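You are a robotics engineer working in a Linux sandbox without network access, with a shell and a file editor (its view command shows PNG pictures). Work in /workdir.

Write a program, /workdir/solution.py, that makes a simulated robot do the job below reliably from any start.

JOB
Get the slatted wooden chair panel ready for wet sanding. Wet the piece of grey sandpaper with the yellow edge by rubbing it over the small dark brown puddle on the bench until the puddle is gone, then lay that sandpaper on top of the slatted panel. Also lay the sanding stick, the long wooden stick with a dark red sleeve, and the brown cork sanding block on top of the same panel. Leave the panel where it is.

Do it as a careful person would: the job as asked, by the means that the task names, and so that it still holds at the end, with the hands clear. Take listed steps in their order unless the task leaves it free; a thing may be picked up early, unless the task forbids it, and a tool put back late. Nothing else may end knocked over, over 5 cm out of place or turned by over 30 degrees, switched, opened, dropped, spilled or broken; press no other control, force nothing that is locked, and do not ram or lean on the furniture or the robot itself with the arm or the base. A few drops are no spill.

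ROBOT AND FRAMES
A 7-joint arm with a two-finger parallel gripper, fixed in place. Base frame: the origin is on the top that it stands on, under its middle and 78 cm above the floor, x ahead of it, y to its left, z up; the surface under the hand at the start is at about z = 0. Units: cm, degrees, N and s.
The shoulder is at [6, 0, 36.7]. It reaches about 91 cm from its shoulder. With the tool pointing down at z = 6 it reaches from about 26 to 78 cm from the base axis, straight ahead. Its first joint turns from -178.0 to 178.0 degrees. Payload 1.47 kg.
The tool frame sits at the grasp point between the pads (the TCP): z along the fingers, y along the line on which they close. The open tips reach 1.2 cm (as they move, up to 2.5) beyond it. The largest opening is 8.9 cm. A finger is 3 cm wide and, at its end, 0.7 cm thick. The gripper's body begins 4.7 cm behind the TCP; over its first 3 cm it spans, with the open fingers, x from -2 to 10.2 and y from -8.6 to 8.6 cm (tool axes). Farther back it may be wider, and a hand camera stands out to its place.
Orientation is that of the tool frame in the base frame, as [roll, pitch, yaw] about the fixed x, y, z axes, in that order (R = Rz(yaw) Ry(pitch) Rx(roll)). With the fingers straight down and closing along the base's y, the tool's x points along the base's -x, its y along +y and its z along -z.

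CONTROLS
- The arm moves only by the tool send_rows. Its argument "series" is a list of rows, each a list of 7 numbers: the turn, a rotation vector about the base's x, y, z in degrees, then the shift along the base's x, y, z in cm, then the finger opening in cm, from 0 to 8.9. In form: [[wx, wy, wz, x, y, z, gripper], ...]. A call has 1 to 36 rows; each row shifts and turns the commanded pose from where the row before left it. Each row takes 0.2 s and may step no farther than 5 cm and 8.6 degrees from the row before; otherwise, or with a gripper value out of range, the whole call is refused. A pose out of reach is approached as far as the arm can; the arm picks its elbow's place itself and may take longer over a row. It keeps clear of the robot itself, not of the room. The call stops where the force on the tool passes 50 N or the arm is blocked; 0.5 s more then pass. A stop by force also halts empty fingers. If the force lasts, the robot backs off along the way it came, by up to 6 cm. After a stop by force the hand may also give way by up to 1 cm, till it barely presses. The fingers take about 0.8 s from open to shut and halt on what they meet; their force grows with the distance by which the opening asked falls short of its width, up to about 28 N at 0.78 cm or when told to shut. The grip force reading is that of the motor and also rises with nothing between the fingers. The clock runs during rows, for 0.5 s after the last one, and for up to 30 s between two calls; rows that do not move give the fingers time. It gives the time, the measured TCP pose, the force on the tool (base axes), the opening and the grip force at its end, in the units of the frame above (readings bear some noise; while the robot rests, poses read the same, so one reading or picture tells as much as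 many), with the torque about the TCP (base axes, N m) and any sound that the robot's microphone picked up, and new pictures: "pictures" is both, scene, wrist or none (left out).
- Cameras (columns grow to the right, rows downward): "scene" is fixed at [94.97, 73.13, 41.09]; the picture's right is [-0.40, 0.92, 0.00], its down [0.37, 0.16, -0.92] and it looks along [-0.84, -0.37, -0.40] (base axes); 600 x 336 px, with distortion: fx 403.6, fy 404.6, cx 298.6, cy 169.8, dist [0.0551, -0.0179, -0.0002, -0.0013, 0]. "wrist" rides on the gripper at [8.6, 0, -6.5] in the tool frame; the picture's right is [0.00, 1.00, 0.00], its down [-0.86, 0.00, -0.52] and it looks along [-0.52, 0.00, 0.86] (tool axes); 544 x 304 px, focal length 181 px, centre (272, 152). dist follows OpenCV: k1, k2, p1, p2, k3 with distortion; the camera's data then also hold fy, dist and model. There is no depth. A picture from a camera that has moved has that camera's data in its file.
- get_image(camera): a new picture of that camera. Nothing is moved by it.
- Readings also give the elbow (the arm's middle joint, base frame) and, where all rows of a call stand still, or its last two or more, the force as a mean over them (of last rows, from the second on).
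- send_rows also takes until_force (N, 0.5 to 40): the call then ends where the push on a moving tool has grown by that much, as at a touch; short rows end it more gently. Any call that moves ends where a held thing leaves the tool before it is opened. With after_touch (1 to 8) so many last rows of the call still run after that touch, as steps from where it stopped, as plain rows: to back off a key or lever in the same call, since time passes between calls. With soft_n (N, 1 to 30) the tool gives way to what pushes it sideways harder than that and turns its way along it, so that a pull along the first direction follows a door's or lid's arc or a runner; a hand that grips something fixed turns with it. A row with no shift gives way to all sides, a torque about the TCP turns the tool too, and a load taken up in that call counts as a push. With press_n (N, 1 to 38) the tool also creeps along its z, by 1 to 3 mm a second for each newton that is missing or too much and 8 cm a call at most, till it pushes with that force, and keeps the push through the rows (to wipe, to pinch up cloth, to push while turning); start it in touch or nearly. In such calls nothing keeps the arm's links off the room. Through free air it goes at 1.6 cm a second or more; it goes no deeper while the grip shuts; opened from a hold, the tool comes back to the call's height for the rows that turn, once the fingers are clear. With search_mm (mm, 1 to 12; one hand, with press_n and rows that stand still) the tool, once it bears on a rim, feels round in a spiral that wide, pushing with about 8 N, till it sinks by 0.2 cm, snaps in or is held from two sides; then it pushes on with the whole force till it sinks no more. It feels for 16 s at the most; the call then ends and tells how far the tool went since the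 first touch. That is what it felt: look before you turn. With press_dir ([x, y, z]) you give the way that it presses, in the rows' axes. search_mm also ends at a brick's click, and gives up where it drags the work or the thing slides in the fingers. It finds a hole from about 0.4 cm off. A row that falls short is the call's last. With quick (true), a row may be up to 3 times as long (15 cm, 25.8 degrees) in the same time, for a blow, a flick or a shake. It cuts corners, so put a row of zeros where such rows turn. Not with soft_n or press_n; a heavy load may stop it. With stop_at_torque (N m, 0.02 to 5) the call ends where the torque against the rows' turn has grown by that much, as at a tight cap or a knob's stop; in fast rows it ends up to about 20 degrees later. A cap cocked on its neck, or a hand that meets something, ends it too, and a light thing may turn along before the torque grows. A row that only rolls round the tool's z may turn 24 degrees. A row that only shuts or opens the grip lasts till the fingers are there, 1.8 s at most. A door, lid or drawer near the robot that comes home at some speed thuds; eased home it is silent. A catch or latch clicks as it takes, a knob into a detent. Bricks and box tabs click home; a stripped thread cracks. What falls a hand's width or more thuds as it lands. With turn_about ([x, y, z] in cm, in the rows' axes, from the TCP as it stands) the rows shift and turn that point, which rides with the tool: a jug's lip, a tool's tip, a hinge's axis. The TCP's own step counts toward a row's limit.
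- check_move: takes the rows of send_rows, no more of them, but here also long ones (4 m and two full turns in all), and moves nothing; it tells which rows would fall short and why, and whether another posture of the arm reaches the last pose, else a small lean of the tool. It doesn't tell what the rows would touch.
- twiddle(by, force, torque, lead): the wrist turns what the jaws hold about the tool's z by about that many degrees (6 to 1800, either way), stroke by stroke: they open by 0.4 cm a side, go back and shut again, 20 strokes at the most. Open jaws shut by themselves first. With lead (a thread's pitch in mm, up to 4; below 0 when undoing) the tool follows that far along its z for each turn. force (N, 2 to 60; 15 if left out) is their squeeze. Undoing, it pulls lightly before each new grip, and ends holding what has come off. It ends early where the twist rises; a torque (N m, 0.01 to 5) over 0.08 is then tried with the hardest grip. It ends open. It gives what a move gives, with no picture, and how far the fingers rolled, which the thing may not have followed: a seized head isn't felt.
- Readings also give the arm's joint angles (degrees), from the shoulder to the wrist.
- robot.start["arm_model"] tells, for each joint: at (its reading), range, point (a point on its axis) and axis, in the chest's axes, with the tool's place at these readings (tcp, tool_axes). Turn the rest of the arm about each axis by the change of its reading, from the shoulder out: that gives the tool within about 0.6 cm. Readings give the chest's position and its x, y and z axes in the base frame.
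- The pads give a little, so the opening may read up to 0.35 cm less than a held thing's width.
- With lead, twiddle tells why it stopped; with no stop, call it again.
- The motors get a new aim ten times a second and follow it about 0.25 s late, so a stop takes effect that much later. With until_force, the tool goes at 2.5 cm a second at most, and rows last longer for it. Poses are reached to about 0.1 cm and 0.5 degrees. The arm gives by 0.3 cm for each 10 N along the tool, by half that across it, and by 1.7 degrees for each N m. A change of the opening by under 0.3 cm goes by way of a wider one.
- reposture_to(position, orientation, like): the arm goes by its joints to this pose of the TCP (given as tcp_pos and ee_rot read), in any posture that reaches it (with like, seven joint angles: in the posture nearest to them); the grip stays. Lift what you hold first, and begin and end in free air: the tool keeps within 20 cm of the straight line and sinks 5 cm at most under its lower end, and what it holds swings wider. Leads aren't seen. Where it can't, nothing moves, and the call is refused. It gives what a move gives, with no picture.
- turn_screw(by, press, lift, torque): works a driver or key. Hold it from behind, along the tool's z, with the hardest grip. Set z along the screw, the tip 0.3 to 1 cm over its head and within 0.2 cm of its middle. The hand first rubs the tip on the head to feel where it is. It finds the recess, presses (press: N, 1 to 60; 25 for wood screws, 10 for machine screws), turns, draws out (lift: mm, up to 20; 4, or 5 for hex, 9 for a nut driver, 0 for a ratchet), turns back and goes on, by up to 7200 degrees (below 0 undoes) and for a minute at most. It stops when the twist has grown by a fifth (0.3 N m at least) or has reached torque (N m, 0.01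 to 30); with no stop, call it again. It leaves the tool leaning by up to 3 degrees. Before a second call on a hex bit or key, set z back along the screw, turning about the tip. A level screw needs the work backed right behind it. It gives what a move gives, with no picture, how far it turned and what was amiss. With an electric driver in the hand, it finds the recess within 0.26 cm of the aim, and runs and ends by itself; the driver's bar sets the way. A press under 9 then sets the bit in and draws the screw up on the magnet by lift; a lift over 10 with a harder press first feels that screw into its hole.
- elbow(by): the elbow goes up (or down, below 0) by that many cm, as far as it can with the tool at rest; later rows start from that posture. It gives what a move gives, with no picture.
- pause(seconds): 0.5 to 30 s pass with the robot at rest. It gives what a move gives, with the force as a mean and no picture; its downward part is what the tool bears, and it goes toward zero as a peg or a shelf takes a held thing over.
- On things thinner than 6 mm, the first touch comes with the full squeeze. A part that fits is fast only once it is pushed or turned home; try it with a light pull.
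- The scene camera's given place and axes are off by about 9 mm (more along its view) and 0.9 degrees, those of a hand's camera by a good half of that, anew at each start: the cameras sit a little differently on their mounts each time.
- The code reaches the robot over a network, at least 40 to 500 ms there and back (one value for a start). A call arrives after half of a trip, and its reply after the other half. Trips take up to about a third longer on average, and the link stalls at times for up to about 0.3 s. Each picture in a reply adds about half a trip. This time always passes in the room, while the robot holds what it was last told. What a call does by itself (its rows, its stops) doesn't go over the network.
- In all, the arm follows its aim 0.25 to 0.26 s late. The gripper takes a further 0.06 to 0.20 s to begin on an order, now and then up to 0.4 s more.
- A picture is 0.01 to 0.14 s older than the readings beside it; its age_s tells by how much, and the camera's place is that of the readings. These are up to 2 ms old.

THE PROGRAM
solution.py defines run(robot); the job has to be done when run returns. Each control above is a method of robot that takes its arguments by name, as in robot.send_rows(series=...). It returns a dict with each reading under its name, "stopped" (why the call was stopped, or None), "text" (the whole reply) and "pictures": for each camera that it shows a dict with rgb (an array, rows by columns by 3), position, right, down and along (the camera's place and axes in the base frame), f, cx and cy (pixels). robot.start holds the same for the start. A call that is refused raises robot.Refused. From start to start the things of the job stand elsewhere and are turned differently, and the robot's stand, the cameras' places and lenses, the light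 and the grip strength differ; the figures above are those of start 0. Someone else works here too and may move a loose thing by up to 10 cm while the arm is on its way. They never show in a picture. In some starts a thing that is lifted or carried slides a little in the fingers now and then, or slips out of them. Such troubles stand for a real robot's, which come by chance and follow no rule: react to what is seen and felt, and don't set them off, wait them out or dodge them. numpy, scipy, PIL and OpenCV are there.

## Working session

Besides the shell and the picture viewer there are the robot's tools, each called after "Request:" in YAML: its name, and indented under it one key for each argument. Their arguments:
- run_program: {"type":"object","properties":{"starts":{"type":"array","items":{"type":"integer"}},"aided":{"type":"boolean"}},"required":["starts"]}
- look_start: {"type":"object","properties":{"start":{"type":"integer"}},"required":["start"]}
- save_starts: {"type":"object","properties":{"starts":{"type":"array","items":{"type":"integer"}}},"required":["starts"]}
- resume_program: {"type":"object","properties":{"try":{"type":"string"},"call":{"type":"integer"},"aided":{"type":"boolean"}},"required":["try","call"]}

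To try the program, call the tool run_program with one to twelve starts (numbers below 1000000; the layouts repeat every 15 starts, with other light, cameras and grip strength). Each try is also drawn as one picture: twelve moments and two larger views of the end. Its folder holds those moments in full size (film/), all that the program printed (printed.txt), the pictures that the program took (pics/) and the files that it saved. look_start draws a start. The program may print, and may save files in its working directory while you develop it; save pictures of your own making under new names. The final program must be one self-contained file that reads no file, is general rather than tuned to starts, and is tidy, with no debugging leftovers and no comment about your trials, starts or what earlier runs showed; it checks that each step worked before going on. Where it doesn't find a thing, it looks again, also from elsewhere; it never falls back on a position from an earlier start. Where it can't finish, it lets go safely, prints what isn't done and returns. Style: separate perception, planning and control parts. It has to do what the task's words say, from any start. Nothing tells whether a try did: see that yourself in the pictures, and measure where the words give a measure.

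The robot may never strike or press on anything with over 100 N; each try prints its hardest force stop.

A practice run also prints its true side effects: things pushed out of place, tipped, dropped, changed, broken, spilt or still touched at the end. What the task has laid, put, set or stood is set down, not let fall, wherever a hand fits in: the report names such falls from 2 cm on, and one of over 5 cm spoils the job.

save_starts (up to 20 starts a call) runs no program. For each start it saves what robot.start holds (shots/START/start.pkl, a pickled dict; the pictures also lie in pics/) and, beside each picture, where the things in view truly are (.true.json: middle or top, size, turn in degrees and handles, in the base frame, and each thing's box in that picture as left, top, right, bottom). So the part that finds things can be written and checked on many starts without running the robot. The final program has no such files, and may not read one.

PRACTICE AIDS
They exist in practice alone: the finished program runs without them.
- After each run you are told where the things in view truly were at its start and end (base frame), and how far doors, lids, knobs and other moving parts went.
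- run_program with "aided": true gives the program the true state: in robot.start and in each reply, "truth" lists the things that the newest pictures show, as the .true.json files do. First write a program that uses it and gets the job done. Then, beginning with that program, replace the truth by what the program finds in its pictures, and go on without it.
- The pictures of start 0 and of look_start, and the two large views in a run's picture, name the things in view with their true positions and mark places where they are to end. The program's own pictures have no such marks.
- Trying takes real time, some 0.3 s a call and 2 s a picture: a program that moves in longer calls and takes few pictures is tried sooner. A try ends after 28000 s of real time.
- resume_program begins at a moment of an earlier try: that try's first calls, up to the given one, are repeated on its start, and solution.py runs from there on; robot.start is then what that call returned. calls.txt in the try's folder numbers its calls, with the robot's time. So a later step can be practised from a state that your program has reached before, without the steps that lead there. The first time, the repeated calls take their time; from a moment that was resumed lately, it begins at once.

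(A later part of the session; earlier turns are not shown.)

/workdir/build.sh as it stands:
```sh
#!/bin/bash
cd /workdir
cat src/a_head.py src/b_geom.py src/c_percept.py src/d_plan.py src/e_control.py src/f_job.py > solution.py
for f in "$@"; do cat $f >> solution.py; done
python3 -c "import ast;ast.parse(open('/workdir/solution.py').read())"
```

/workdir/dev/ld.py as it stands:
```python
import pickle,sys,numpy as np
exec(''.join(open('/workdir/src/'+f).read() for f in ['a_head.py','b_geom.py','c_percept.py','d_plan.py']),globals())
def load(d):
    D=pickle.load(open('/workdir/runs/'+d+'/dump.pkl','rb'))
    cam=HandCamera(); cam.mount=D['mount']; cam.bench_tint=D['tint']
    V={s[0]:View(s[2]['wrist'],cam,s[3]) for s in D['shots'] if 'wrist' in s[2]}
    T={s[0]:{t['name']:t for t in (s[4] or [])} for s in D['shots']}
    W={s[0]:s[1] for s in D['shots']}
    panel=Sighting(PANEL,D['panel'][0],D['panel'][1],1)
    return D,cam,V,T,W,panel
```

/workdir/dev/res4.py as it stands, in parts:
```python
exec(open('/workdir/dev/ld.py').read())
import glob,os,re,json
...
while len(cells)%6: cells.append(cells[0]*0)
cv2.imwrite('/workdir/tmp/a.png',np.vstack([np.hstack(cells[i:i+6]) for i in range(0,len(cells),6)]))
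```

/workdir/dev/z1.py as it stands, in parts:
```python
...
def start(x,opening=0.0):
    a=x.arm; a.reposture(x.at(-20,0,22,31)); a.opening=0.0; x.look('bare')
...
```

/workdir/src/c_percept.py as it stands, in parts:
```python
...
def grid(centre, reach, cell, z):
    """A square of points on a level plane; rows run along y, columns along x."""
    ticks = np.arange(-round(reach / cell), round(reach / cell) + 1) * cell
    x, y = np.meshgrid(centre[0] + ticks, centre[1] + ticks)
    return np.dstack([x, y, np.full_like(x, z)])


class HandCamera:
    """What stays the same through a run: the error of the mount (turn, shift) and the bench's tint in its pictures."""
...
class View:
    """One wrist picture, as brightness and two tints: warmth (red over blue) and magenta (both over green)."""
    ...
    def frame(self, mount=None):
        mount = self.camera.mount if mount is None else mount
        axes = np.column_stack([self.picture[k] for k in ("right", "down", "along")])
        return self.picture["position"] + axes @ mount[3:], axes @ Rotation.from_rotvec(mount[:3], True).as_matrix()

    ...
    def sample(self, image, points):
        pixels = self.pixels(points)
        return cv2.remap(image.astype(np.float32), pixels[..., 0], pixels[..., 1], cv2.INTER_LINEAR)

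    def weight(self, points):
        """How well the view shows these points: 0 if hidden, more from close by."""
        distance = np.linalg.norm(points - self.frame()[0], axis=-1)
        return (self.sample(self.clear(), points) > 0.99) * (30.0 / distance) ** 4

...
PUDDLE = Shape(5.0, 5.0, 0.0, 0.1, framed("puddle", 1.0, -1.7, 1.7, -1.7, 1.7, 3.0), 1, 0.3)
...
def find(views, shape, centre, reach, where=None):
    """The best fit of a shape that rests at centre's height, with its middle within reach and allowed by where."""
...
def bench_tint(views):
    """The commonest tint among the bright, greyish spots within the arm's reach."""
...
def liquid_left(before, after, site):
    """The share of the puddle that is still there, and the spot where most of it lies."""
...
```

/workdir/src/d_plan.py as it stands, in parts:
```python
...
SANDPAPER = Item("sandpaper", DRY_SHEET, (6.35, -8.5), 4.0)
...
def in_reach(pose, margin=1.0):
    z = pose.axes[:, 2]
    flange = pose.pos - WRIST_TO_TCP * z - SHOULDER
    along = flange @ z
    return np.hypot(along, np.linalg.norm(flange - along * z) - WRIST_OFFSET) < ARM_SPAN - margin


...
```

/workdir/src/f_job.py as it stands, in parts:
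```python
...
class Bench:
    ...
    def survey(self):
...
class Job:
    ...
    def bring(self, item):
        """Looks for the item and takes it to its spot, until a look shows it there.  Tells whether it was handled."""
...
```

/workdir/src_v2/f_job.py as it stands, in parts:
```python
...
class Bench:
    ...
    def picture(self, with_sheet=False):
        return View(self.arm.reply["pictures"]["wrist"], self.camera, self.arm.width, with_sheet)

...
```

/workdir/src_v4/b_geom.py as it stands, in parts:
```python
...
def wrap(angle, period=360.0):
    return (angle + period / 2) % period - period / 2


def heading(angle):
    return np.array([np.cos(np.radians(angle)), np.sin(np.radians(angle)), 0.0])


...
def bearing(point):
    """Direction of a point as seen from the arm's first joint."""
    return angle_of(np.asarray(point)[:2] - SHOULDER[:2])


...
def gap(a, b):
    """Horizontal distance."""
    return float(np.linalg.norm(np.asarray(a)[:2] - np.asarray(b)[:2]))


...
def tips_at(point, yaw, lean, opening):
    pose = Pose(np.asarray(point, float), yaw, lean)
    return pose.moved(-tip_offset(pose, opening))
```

```bash
cd /workdir; cat > dev/res5.py <<'EOF'
exec(open('/workdir/dev/ld.py').read())
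import glob,json,re,os
from PIL import Image
cam=HandCamera()
def view(f,op=8.9):
    J=json.load(open(f)); P={k:np.array(v) if isinstance(v,list) else v for k,v in J.items()}; P['rgb']=np.array(Image.open(f[:-4]+'png').convert('RGB')); return View(P,cam,op)
rows=[]
for d in sorted(sum([glob.glob('/workdir/runs/'+a) for a in sys.argv[1:]],[])):
    F=sorted(glob.glob(d+'/pics/*_wrist.json')); Vs=[view(f) for f in F]
    cam.bench_tint=bench_tint(Vs[1:6]); pud=find(Vs[6:9],PUDDLE,np.array([57.,40,0]),28); site=pud.pos; pts=grid(site+[1.5,-1.5,0],9.5,0.095,0)
    near=[k for k,v in enumerate(Vs) if v.picture['position'][2]<20 and gap(v.picture['position'],site)<16 and k>8]
    first=max(range(6,9),key=lambda k:Vs[k].weight(pts).mean()); wipes=[k for k in near if abs((Vs[k].picture['position']-site)@heading(bearing(site)+90))>7]
    later=max(range(wipes[-1]+1,len(Vs)),key=lambda k:(Vs[k].weight(pts)**0.25).mean())
    ims=[]
    for k in [first]+(wipes if os.environ.get('ALL') else wipes[-1:])+[later]:
        v=Vs[k]; im=v.sample(v.picture['rgb'],pts)[::-1,:,::-1].clip(0,255).astype(np.uint8).copy()
        cv2.putText(im,'%s #%s'%(d.split('start')[-1],F[k][-14:-11]),(4,14),0,0.45,(0,0,255),1); ims.append(im)
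    print(d.split('/')[-1],'passes',len(wipes),[round(liquid_left(Vs[first],View(Vs[k].picture,cam,0.2,True),site)[0],3) for k in wipes],'calls',len(open(d+'/calls.txt').readlines()))
    rows+=ims
while len(rows)%6: rows.append(rows[0]*0)
cv2.imwrite('/workdir/tmp/a.png',np.vstack([np.hstack(rows[i:i+6]) for i in range(0,len(rows),6)]))
EOF
ALL=1 python3 dev/res5.py 043_start2003; cp tmp/a.png tmp/b.png; python3 dev/res5.py '043_*'
```

```text
043_start2003 passes 4 [0.098, 0.097, 0.052, 0.04] calls 119
043_start2000 passes 2 [1.041, 0.016] calls 89
043_start2001 passes 2 [0.757, 0.027] calls 101
043_start2002 passes 2 [0.546, 0.02] calls 90
043_start2003 passes 4 [0.098, 0.097, 0.052, 0.04] calls 119
043_start2004 passes 3 [0.744, 0.049, 0.053] calls 104
043_start2005 passes 2 [0.847, 0.012] calls 90
043_start2006 passes 2 [0.467, 0.02] calls 90
043_start2007 passes 2 [0.624, 0.019] calls 90
043_start2008 passes 2 [0.671, 0.024] calls 89
043_start2009 passes 3 [0.812, 0.001, 0.007] calls 90
043_start2010 passes 2 [0.649, 0.032] calls 90
043_start2011 passes 2 [0.449, 0.015] calls 102
```

View /workdir/tmp/a.png

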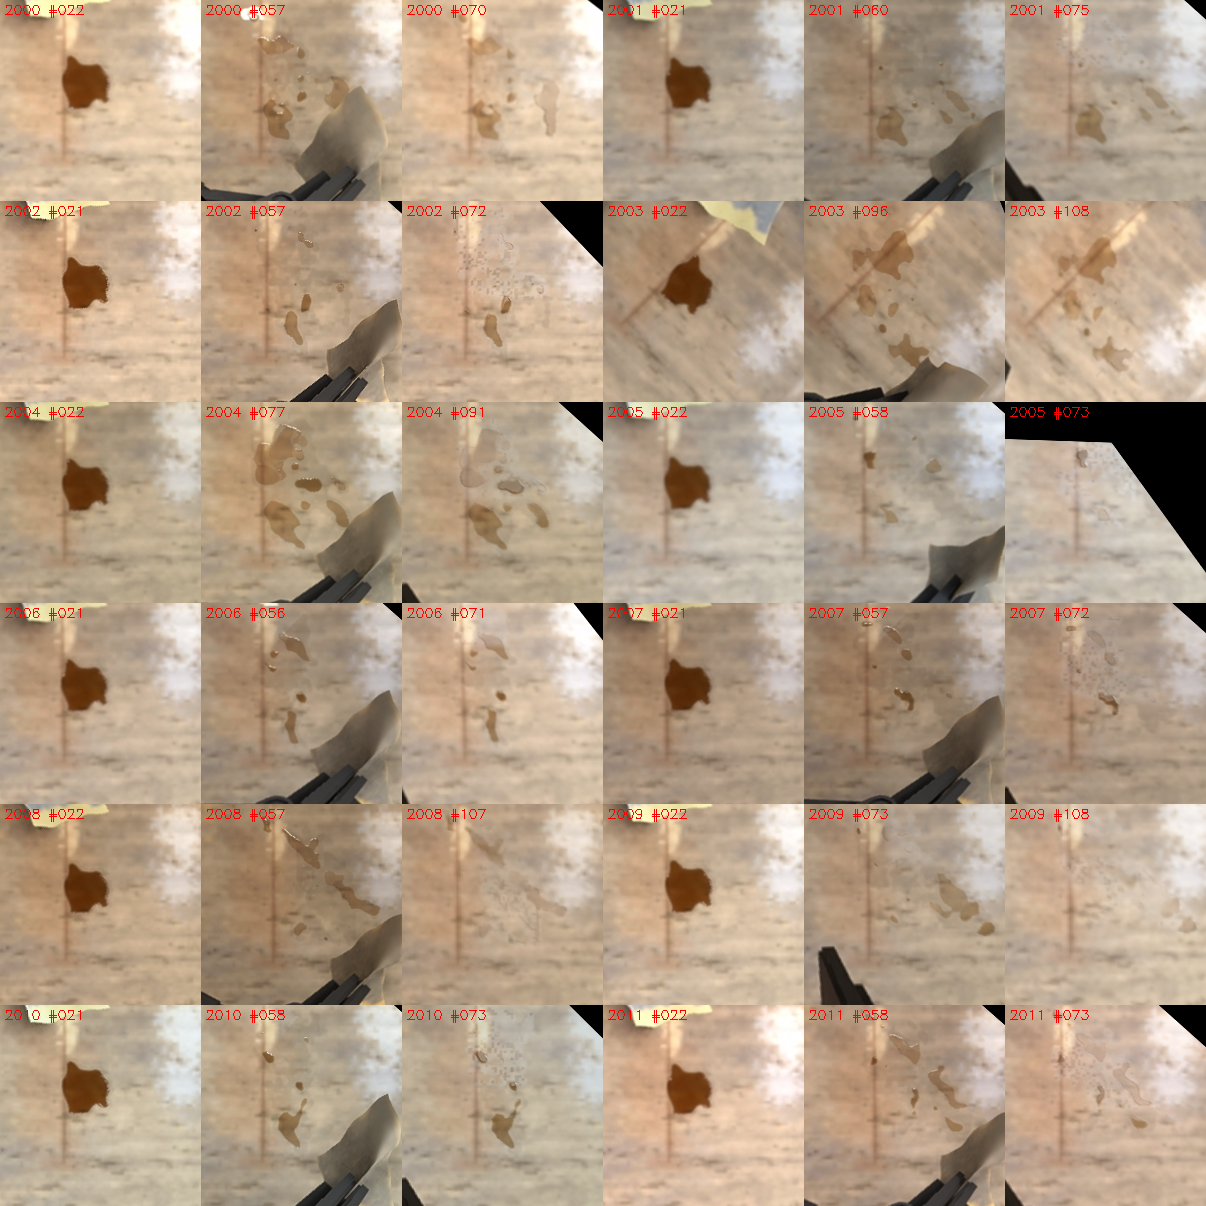

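View /workdir/tmp/b.png

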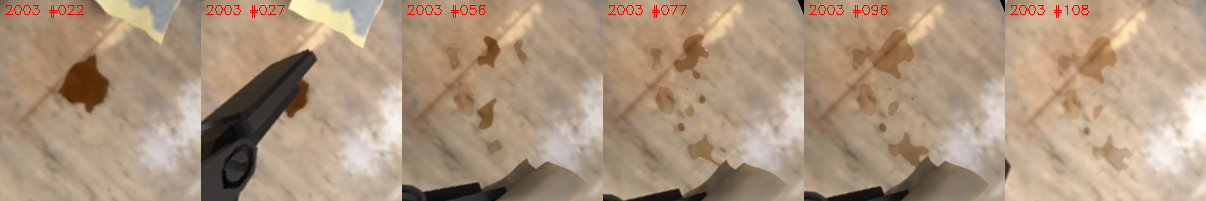

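```bash
cd /workdir; cat > dev/w3.py <<'EOF'

import json, os, re
RELS=(33,52,70,88)
FEW_DROPS=1.0
def plan_pinch(sheet, opening, misses):
    k=int(re.findall(r'start(\d+)',os.getcwd())[0])//15
    P=dict(rel=RELS[k%len(RELS)]); json.dump(P,open('par.json','w'))
    direction = bearing(sheet.pos)+wrap(sheet.yaw-P['rel']-bearing(sheet.pos),180)
    for inward in (1.5, 2.5, 3.5):
        point = sheet.pos - heading(direction) * (inward - 0.7 * (misses % 2))
        for tilt in range(17, 41):
            pose = tips_at(point, direction, heading(direction) * tilt, opening)
            if in_reach(pose):
                return pose
def _do(self):
    self.bench.survey(); self.bring(SANDPAPER)
Job.do=_do
EOF
./build.sh dev/w3.py dev/hook.py; python3 -c "print([15*k+8 for k in range(24,48)])"
```

```text
[368, 383, 398, 413, 428, 443, 458, 473, 488, 503, 518, 533, 548, 563, 578, 593, 608, 623, 638, 653, 668, 683, 698, 713]
```

Request:
run_program:
  starts: [368,383,398,413,428,443,458,473,488,503,518,533]
  aided: true

```text
start 368: the program ran to its end; ended at 167 s after 53 calls; force stops 0; side effects: none; picture: runs/044_start368/film.png
truly, at the start (base frame, cm): grey sandpaper middle [62.0, 28.0, 0.2], its own corners [[68.2, 30.9, 0.4], [61.2, 34.1, 0.2], [56.4, 25.5, 1.1], [62.8, 21.5, 0.0]], 100% lying open; slatted chair panel middle [21.7, 43.0, 1.4], turned 47.0 degrees; sanding stick middle [48.5, 28.5, 1.4], turned 51.0 degrees; sanding block middle [24.5, 8.0, 1.5], turned -94.0 degrees; crumpled paper scrap middle [63.6, 0.9, 0.6], its own corners [[65.8, 3.4, 0.3], [61.9, 4.2, 0.4], [61.4, -2.0, 0.0], [66.0, -2.4, 0.1]], 100% lying open
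truly, at the end (base frame, cm): grey sandpaper middle [21.4, 54.3, 3.8], its own corners [[22.8, 59.9, 6.7], [17.6, 56.5, 2.8], [20.7, 49.7, 5.3], [25.9, 53.6, 2.8]], 65% lying open; slatted chair panel middle [21.7, 43.0, 1.4], turned 47.0 degrees; sanding stick middle [48.5, 28.5, 1.4], turned 51.0 degrees; sanding block middle [24.5, 8.0, 1.5], turned -94.0 degrees
Not done: lay the sanding stick on the panel; lay the sanding block on the panel
left0.044

start 383: the program ran to its end; ended at 163 s after 54 calls; force stops 0; side effects: none; picture: runs/044_start383/film.png
truly, at the start (base frame, cm): grey sandpaper middle [62.0, 28.0, 0.2], its own corners [[68.2, 30.9, 0.4], [61.2, 34.1, 0.2], [56.4, 25.5, 1.1], [62.8, 21.5, 0.0]], 100% lying open; slatted chair panel middle [21.7, 43.0, 1.4], turned 47.0 degrees; sanding stick middle [48.5, 28.5, 1.4], turned 51.0 degrees; sanding block middle [24.5, 8.0, 1.5], turned -94.0 degrees
truly, at the end (base frame, cm): grey sandpaper middle [20.3, 54.1, 3.2], its own corners [[19.6, 60.7, 4.0], [15.2, 54.5, 2.8], [20.2, 48.4, 3.6], [25.8, 52.9, 2.7]], 87% lying open; slatted chair panel middle [21.7, 43.0, 1.4], turned 47.0 degrees; sanding stick middle [48.5, 28.5, 1.4], turned 51.0 degrees; sanding block middle [24.5, 8.0, 1.5], turned -94.0 degrees
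Not done: lay the sanding stick on the panel; lay the sanding block on the panel
left0.043

start 398: the program ran to its end; ended at 168 s after 56 calls; force stops 0; side effects: none; picture: runs/044_start398/film.png
truly, at the start (base frame, cm): grey sandpaper middle [62.0, 28.0, 0.2], its own corners [[68.2, 30.9, 0.4], [61.2, 34.1, 0.2], [56.4, 25.5, 1.1], [62.8, 21.5, 0.0]], 100% lying open; slatted chair panel middle [21.7, 43.0, 1.4], turned 47.0 degrees; sanding stick middle [48.5, 28.5, 1.4], turned 51.0 degrees; sanding block middle [24.5, 8.0, 1.5], turned -94.0 degrees; crumpled sandpaper scrap middle [58.3, -0.4, 0.4], its own corners [[59.9, 0.0, 0.1], [57.7, 1.1, 0.0], [56.6, -0.9, 0.0], [59.1, -1.8, 0.1]], 100% lying open; crumpled paper scrap middle [63.6, 0.9, 0.6], its own corners [[65.8, 3.4, 0.3], [61.9, 4.2, 0.4], [61.4, -2.0, 0.0], [66.0, -2.4, 0.1]], 100% lying open
truly, at the end (base frame, cm): grey sandpaper middle [20.9, 54.3, 3.2], its own corners [[18.4, 60.3, 3.1], [15.9, 53.0, 2.7], [22.1, 48.9, 2.8], [26.5, 55.2, 2.6]], 92% lying open; slatted chair panel middle [21.7, 43.0, 1.4], turned 47.0 degrees; sanding stick middle [48.5, 28.5, 1.4], turned 51.0 degrees; sanding block middle [24.5, 8.0, 1.5], turned -94.0 degrees
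Not done: lay the sanding stick on the panel; lay the sanding block on the panel
left0.008

start 413: the program ran to its end; ended at 171 s after 54 calls; force stops 0; side effects: none; picture: runs/044_start413/film.png
truly, at the start (base frame, cm): grey sandpaper middle [62.0, 28.0, 0.2], its own corners [[68.2, 30.9, 0.4], [61.2, 34.1, 0.2], [56.4, 25.5, 1.1], [62.8, 21.5, 0.0]], 100% lying open; slatted chair panel middle [21.7, 43.0, 1.4], turned 47.0 degrees; sanding stick middle [48.5, 28.5, 1.4], turned 51.0 degrees; sanding block middle [24.5, 8.0, 1.5], turned -93.0 degrees; crumpled sandpaper scrap middle [58.3, -0.4, 0.4], its own corners [[59.9, 0.0, 0.1], [57.7, 1.1, 0.0], [56.6, -0.9, 0.0], [59.1, -1.8, 0.1]], 100% lying open; crumpled paper scrap middle [63.6, 0.9, 0.6], its own corners [[65.8, 3.4, 0.3], [61.9, 4.2, 0.4], [61.4, -2.0, 0.0], [66.0, -2.4, 0.1]], 100% lying open
truly, at the end (base frame, cm): grey sandpaper middle [20.5, 54.7, 3.2], its own corners [[17.0, 59.7, 3.3], [15.9, 52.1, 3.4], [23.0, 50.4, 4.4], [25.8, 57.2, 3.0]], 91% lying open; slatted chair panel middle [21.7, 43.0, 1.4], turned 47.0 degrees; sanding stick middle [48.5, 28.5, 1.4], turned 51.0 degrees; sanding block middle [24.5, 8.0, 1.5], turned -93.0 degrees
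Not done: lay the sanding stick on the panel; lay the sanding block on the panel
left0.050

start 428: the program ran to its end; ended at 188 s after 53 calls; force stops 0; side effects: none; picture: runs/044_start428/film.png
truly, at the start (base frame, cm): grey sandpaper middle [62.0, 28.0, 0.2], its own corners [[68.2, 30.9, 0.4], [61.2, 34.1, 0.2], [56.4, 25.5, 1.1], [62.8, 21.5, 0.0]], 100% lying open; slatted chair panel middle [21.7, 43.0, 1.4], turned 47.0 degrees; sanding stick middle [48.5, 28.5, 1.4], turned 51.0 degrees; sanding block middle [24.5, 8.0, 1.5], turned -94.0 degrees
truly, at the end (base frame, cm): grey sandpaper middle [21.0, 55.1, 3.6], its own corners [[21.8, 61.5, 5.3], [16.2, 57.0, 2.9], [20.4, 49.0, 3.7], [26.3, 53.6, 4.0]], 89% lying open; slatted chair panel middle [21.7, 43.0, 1.4], turned 47.0 degrees; sanding stick middle [48.5, 28.5, 1.4], turned 51.0 degrees; sanding block middle [24.5, 8.0, 1.5], turned -94.0 degrees
Not done: lay the sanding stick on the panel; lay the sanding block on the panel
left0.048

start 443: the program ran to its end; ended at 176 s after 56 calls; force stops 0; side effects: none; picture: runs/044_start443/film.png
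truly, at the start (base frame, cm): grey sandpaper middle [62.0, 28.0, 0.2], its own corners [[68.2, 30.9, 0.4], [61.2, 34.1, 0.2], [56.4, 25.5, 1.1], [62.8, 21.5, 0.0]], 100% lying open; slatted chair panel middle [21.7, 43.0, 1.4], turned 47.0 degrees; sanding stick middle [48.5, 28.5, 1.4], turned 51.0 degrees; sanding block middle [24.5, 8.0, 1.5], turned -93.0 degrees; crumpled sandpaper scrap middle [58.3, -0.4, 0.4], its own corners [[59.9, 0.0, 0.1], [57.7, 1.1, 0.0], [56.6, -0.9, 0.0], [59.1, -1.8, 0.1]], 100% lying open; crumpled paper scrap middle [63.6, 0.9, 0.6], its own corners [[65.8, 3.4, 0.3], [61.9, 4.2, 0.4], [61.4, -2.0, 0.0], [66.0, -2.4, 0.1]], 100% lying open
truly, at the end (base frame, cm): grey sandpaper middle [21.5, 54.5, 3.4], its own corners [[21.6, 61.1, 3.8], [16.4, 55.6, 2.7], [21.1, 48.5, 3.5], [26.9, 52.8, 3.0]], 88% lying open; slatted chair panel middle [21.7, 43.0, 1.4], turned 47.0 degrees; sanding stick middle [48.5, 28.5, 1.4], turned 51.0 degrees; sanding block middle [24.5, 8.0, 1.5], turned -93.0 degrees
Not done: lay the sanding stick on the panel; lay the sanding block on the panel
left0.015

start 458: the program ran to its end; ended at 159 s after 54 calls; force stops 0; side effects: none; picture: runs/044_start458/film.png
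truly, at the start (base frame, cm): grey sandpaper middle [62.0, 28.0, 0.2], its own corners [[68.2, 30.9, 0.4], [61.2, 34.1, 0.2], [56.4, 25.5, 1.1], [62.8, 21.5, 0.0]], 100% lying open; slatted chair panel middle [21.7, 43.0, 1.4], turned 47.0 degrees; sanding stick middle [48.5, 28.5, 1.4], turned 51.0 degrees; sanding block middle [24.5, 8.0, 1.5], turned -93.0 degrees; crumpled sandpaper scrap middle [58.3, -0.4, 0.4], its own corners [[59.9, 0.0, 0.1], [57.7, 1.1, 0.0], [56.6, -0.9, 0.0], [59.1, -1.8, 0.1]], 100% lying open; crumpled paper scrap middle [63.6, 0.9, 0.6], its own corners [[65.8, 3.4, 0.3], [61.9, 4.2, 0.4], [61.4, -2.0, 0.0], [66.0, -2.4, 0.1]], 100% lying open
truly, at the end (base frame, cm): grey sandpaper middle [21.1, 54.6, 3.3], its own corners [[18.3, 60.4, 3.2], [16.4, 53.0, 2.8], [22.3, 49.3, 3.6], [26.7, 55.5, 2.4]], 89% lying open; slatted chair panel middle [21.7, 43.0, 1.4], turned 47.0 degrees; sanding stick middle [48.5, 28.5, 1.4], turned 51.0 degrees; sanding block middle [24.5, 8.0, 1.5], turned -93.0 degrees
Not done: lay the sanding stick on the panel; lay the sanding block on the panel
left0.044

start 473: the program ran to its end; ended at 163 s after 54 calls; force stops 0; side effects: none; picture: runs/044_start473/film.png
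truly, at the start (base frame, cm): grey sandpaper middle [62.0, 28.0, 0.2], its own corners [[68.2, 30.9, 0.4], [61.2, 34.1, 0.2], [56.4, 25.5, 1.1], [62.8, 21.5, 0.0]], 100% lying open; slatted chair panel middle [21.7, 43.0, 1.4], turned 47.0 degrees; sanding stick middle [48.5, 28.5, 1.4], turned 51.0 degrees; sanding block middle [24.5, 8.0, 1.5], turned -94.0 degrees; crumpled sandpaper scrap middle [58.3, -0.4, 0.4], its own corners [[59.9, 0.0, 0.1], [57.7, 1.1, 0.0], [56.6, -0.9, 0.0], [59.1, -1.8, 0.1]], 100% lying open; crumpled paper scrap middle [63.6, 0.9, 0.6], its own corners [[65.8, 3.4, 0.3], [61.9, 4.2, 0.4], [61.4, -2.0, 0.0], [66.0, -2.4, 0.1]], 100% lying open
truly, at the end (base frame, cm): grey sandpaper middle [19.7, 54.7, 3.3], its own corners [[16.3, 59.7, 3.6], [15.1, 52.1, 3.6], [22.1, 50.4, 4.4], [25.1, 57.2, 3.2]], 90% lying open; slatted chair panel middle [21.7, 43.0, 1.4], turned 47.0 degrees; sanding stick middle [48.5, 28.5, 1.4], turned 51.0 degrees; sanding block middle [24.5, 8.0, 1.5], turned -94.0 degrees
Not done: lay the sanding stick on the panel; lay the sanding block on the panel
left0.048

start 488: the program ran to its end; ended at 164 s after 53 calls; force stops 0; side effects: none; picture: runs/044_start488/film.png
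truly, at the start (base frame, cm): grey sandpaper middle [62.0, 28.0, 0.2], its own corners [[68.2, 30.9, 0.4], [61.2, 34.1, 0.2], [56.4, 25.5, 1.1], [62.8, 21.5, 0.0]], 100% lying open; slatted chair panel middle [21.7, 43.0, 1.4], turned 47.0 degrees; sanding stick middle [48.5, 28.5, 1.4], turned 51.0 degrees; sanding block middle [24.5, 8.0, 1.5], turned -94.0 degrees; crumpled sandpaper scrap middle [58.3, -0.4, 0.4], its own corners [[59.9, 0.0, 0.1], [57.7, 1.1, 0.0], [56.6, -0.9, 0.0], [59.1, -1.8, 0.1]], 100% lying open; crumpled paper scrap middle [63.6, 0.9, 0.6], its own corners [[65.8, 3.4, 0.3], [61.9, 4.2, 0.4], [61.4, -2.0, 0.0], [66.0, -2.4, 0.1]], 100% lying open
truly, at the end (base frame, cm): grey sandpaper middle [20.6, 54.6, 3.4], its own corners [[21.5, 61.1, 4.6], [15.7, 56.5, 2.9], [19.4, 48.7, 3.9], [25.9, 52.2, 2.7]], 93% lying open; slatted chair panel middle [21.7, 43.0, 1.4], turned 47.0 degrees; sanding stick middle [48.5, 28.5, 1.4], turned 51.0 degrees; sanding block middle [24.5, 8.0, 1.5], turned -94.0 degrees
Not done: lay the sanding stick on the panel; lay the sanding block on the panel
left0.041

start 503: the program ran to its end; ended at 171 s after 54 calls; force stops 0; side effects: none; picture: runs/044_start503/film.png
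truly, at the start (base frame, cm): grey sandpaper middle [62.0, 28.0, 0.2], its own corners [[68.2, 30.9, 0.4], [61.2, 34.1, 0.2], [56.4, 25.5, 1.1], [62.8, 21.5, 0.0]], 100% lying open; slatted chair panel middle [21.7, 43.0, 1.4], turned 47.0 degrees; sanding stick middle [48.5, 28.5, 1.4], turned 51.0 degrees; sanding block middle [24.5, 8.0, 1.5], turned -94.0 degrees
truly, at the end (base frame, cm): grey sandpaper middle [21.0, 54.1, 3.3], its own corners [[20.4, 60.7, 4.0], [15.8, 54.7, 2.7], [21.1, 48.2, 3.6], [26.7, 53.2, 3.4]], 92% lying open; slatted chair panel middle [21.7, 43.0, 1.4], turned 47.0 degrees; sanding stick middle [48.5, 28.5, 1.4], turned 51.0 degrees; sanding block middle [24.5, 8.0, 1.5], turned -94.0 degrees
Not done: lay the sanding stick on the panel; lay the sanding block on the panel
left0.010

start 518: the program ran to its end; ended at 172 s after 53 calls; force stops 0; side effects: none; picture: runs/044_start518/film.png
truly, at the start (base frame, cm): grey sandpaper middle [62.0, 28.0, 0.2], its own corners [[68.2, 30.9, 0.4], [61.2, 34.1, 0.2], [56.4, 25.5, 1.1], [62.8, 21.5, 0.0]], 100% lying open; slatted chair panel middle [21.7, 43.0, 1.4], turned 47.0 degrees; sanding stick middle [48.5, 28.5, 1.4], turned 51.0 degrees; sanding block middle [24.5, 8.0, 1.5], turned -93.0 degrees
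truly, at the end (base frame, cm): grey sandpaper middle [19.7, 54.8, 3.2], its own corners [[17.4, 60.8, 3.1], [14.7, 53.6, 3.1], [20.9, 49.3, 3.0], [25.4, 55.5, 2.7]], 92% lying open; slatted chair panel middle [21.7, 43.0, 1.4], turned 47.0 degrees; sanding stick middle [48.5, 28.5, 1.4], turned 51.0 degrees; sanding block middle [24.5, 8.0, 1.5], turned -93.0 degrees
Not done: lay the sanding stick on the panel; lay the sanding block on the panel
left0.030

start 533: the program ran to its end; ended at 170 s after 56 calls; force stops 0; side effects: none; picture: runs/044_start533/film.png
truly, at the start (base frame, cm): grey sandpaper middle [62.0, 28.0, 0.2], its own corners [[68.2, 30.9, 0.4], [61.2, 34.1, 0.2], [56.4, 25.5, 1.1], [62.8, 21.5, 0.0]], 100% lying open; slatted chair panel middle [21.7, 43.0, 1.4], turned 47.0 degrees; sanding stick middle [48.5, 28.5, 1.4], turned 51.0 degrees; sanding block middle [24.5, 8.0, 1.5], turned -94.0 degrees; crumpled sandpaper scrap middle [58.3, -0.4, 0.4], its own corners [[59.9, 0.0, 0.1], [57.7, 1.1, 0.0], [56.6, -0.9, 0.0], [59.1, -1.8, 0.1]], 100% lying open; crumpled paper scrap middle [63.6, 0.9, 0.6], its own corners [[65.8, 3.4, 0.3], [61.9, 4.2, 0.4], [61.4, -2.0, 0.0], [66.0, -2.4, 0.1]], 100% lying open
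truly, at the end (base frame, cm): grey sandpaper middle [19.3, 55.4, 3.3], its own corners [[15.5, 60.3, 3.8], [14.8, 52.7, 3.7], [22.2, 50.9, 3.7], [24.7, 58.2, 3.3]], 95% lying open; slatted chair panel middle [21.7, 43.0, 1.4], turned 47.0 degrees; sanding stick middle [48.5, 28.5, 1.4], turned 51.0 degrees; sanding block middle [24.5, 8.0, 1.5], turned -94.0 degrees
Not done: lay the sanding stick on the panel; lay the sanding block on the panel
left0.019
```

```bash
cd /workdir && ls && cat build.sh && md5sum final_candidate_1.py solution.py && wc -l src/*.py && cat dev/w3.py
```

```text
build.sh
dev
final_candidate_1.py
pics
runs
shots
solution.py
src
src_v1
src_v2
src_v3
src_v4
start0
tmp
#!/bin/bash
cd /workdir
cat src/a_head.py src/b_geom.py src/c_percept.py src/d_plan.py src/e_control.py src/f_job.py > solution.py
for f in "$@"; do cat $f >> solution.py; done
python3 -c "import ast;ast.parse(open('/workdir/solution.py').read())"
d0f9ce01d6190eda133d1f0c55cfc4e4  final_candidate_1.py
a5b499d6b8a0b0555bd54054f2fef28e  solution.py
   13 src/a_head.py
   93 src/b_geom.py
  330 src/c_percept.py
  133 src/d_plan.py
  104 src/e_control.py
  371 src/f_job.py
 1044 total

import json, os, re
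RELS=(33,52,70,88)
FEW_DROPS=1.0
def plan_pinch(sheet, opening, misses):
    k=int(re.findall(r'start(\d+)',os.getcwd())[0])//15
    P=dict(rel=RELS[k%len(RELS)]); json.dump(P,open('par.json','w'))
    direction = bearing(sheet.pos)+wrap(sheet.yaw-P['rel']-bearing(sheet.pos),180)
    for inward in (1.5, 2.5, 3.5):
        point = sheet.pos - heading(direction) * (inward - 0.7 * (misses % 2))
        for tilt in range(17, 41):
            pose = tips_at(point, direction, heading(direction) * tilt, opening)
            if in_reach(pose):
                return pose
def _do(self):
    self.bench.survey(); self.bring(SANDPAPER)
Job.do=_do
```

```bash
cd /workdir && cat src/a_head.py src/b_*.py
```

```text
"""Wet the sandpaper in the puddle, then lay it, the sanding stick and the cork block on the slatted panel.

Parts: geometry, perception (wrist pictures -> things), planning (things -> poses), control (poses -> rows),
and the job itself.  Lengths are in cm, angles in degrees, forces in N, all in the base frame.
"""
from dataclasses import dataclass, field, replace
from itertools import product

import cv2
import numpy as np
from scipy import ndimage, optimize
from scipy.spatial.transform import Rotation

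# ---------------------------------------------------------------------------------------------------- geometry

SHOULDER = np.array([6.0, 0.0, 36.7])
UP = np.array([0.0, 0.0, 1.0])
WIDE_OPEN = 8.9
CAMERA_IN_TOOL = np.array([8.6, 0.0, -6.5])
CAMERA_PITCH = 31.0


def wrap(angle, period=360.0):
    return (angle + period / 2) % period - period / 2


def heading(angle):
    return np.array([np.cos(np.radians(angle)), np.sin(np.radians(angle)), 0.0])


def angle_of(vector):
    return float(np.degrees(np.arctan2(vector[1], vector[0])))


def bearing(point):
    """Direction of a point as seen from the arm's first joint."""
    return angle_of(np.asarray(point)[:2] - SHOULDER[:2])


def radius(point):
    return float(np.linalg.norm(np.asarray(point)[:2] - SHOULDER[:2]))


def at_height(point, z):
    return np.array([point[0], point[1], z], float)


def polar(direction, distance, z=0.0):
    return at_height(SHOULDER + heading(direction) * distance, z)


def gap(a, b):
    """Horizontal distance."""
    return float(np.linalg.norm(np.asarray(a)[:2] - np.asarray(b)[:2]))


def lean_rotation(lean):
    return Rotation.from_rotvec([lean[1], -lean[0], 0.0], degrees=True).as_matrix()


@dataclass(frozen=True)
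class Pose:
    """The tool points down with its x (the camera's side) toward yaw; then its tips swing out by the vector lean."""
    pos: np.ndarray
    yaw: float
    lean: np.ndarray = field(default_factory=lambda: np.zeros(3))

    @property
    def axes(self):
        x = heading(self.yaw)
        return lean_rotation(self.lean) @ np.column_stack([x, np.cross(-UP, x), -UP])

    @property
    def twist(self):
        """Yaw counted from the arm's own direction, which is about the last joint's angle."""
        return wrap(self.yaw - bearing(self.pos))

    def moved(self, shift):
        return replace(self, pos=self.pos + shift)

    def level(self, z):
        return replace(self, pos=at_height(self.pos, z))

    @staticmethod
    def from_reading(reply):
        axes = Rotation.from_euler("xyz", reply["ee_rot"], degrees=True).as_matrix()
        lean = heading(angle_of(axes[:, 2])) * np.degrees(np.arccos(np.clip(-axes[2, 2], -1, 1)))
        return Pose(np.array(reply["tcp_pos"], float), angle_of(lean_rotation(lean).T @ axes[:, 0]), lean)


def tip_depth(opening):
    """How far the fingertips reach beyond the TCP; they swing on links of 5.5 cm."""
    return np.sqrt(5.5 ** 2 - (opening / 2 - 0.9) ** 2) - 3.0


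def tip_offset(pose, opening):
    """From the TCP to the middle of the fingertips' lowest edge."""
    x, _, z = pose.axes.T
    return z * tip_depth(opening) - x * 1.5 * np.clip(x[2] / 0.05, -1, 1)


def tips_at(point, yaw, lean, opening):
    pose = Pose(np.asarray(point, float), yaw, lean)
    return pose.moved(-tip_offset(pose, opening))
```

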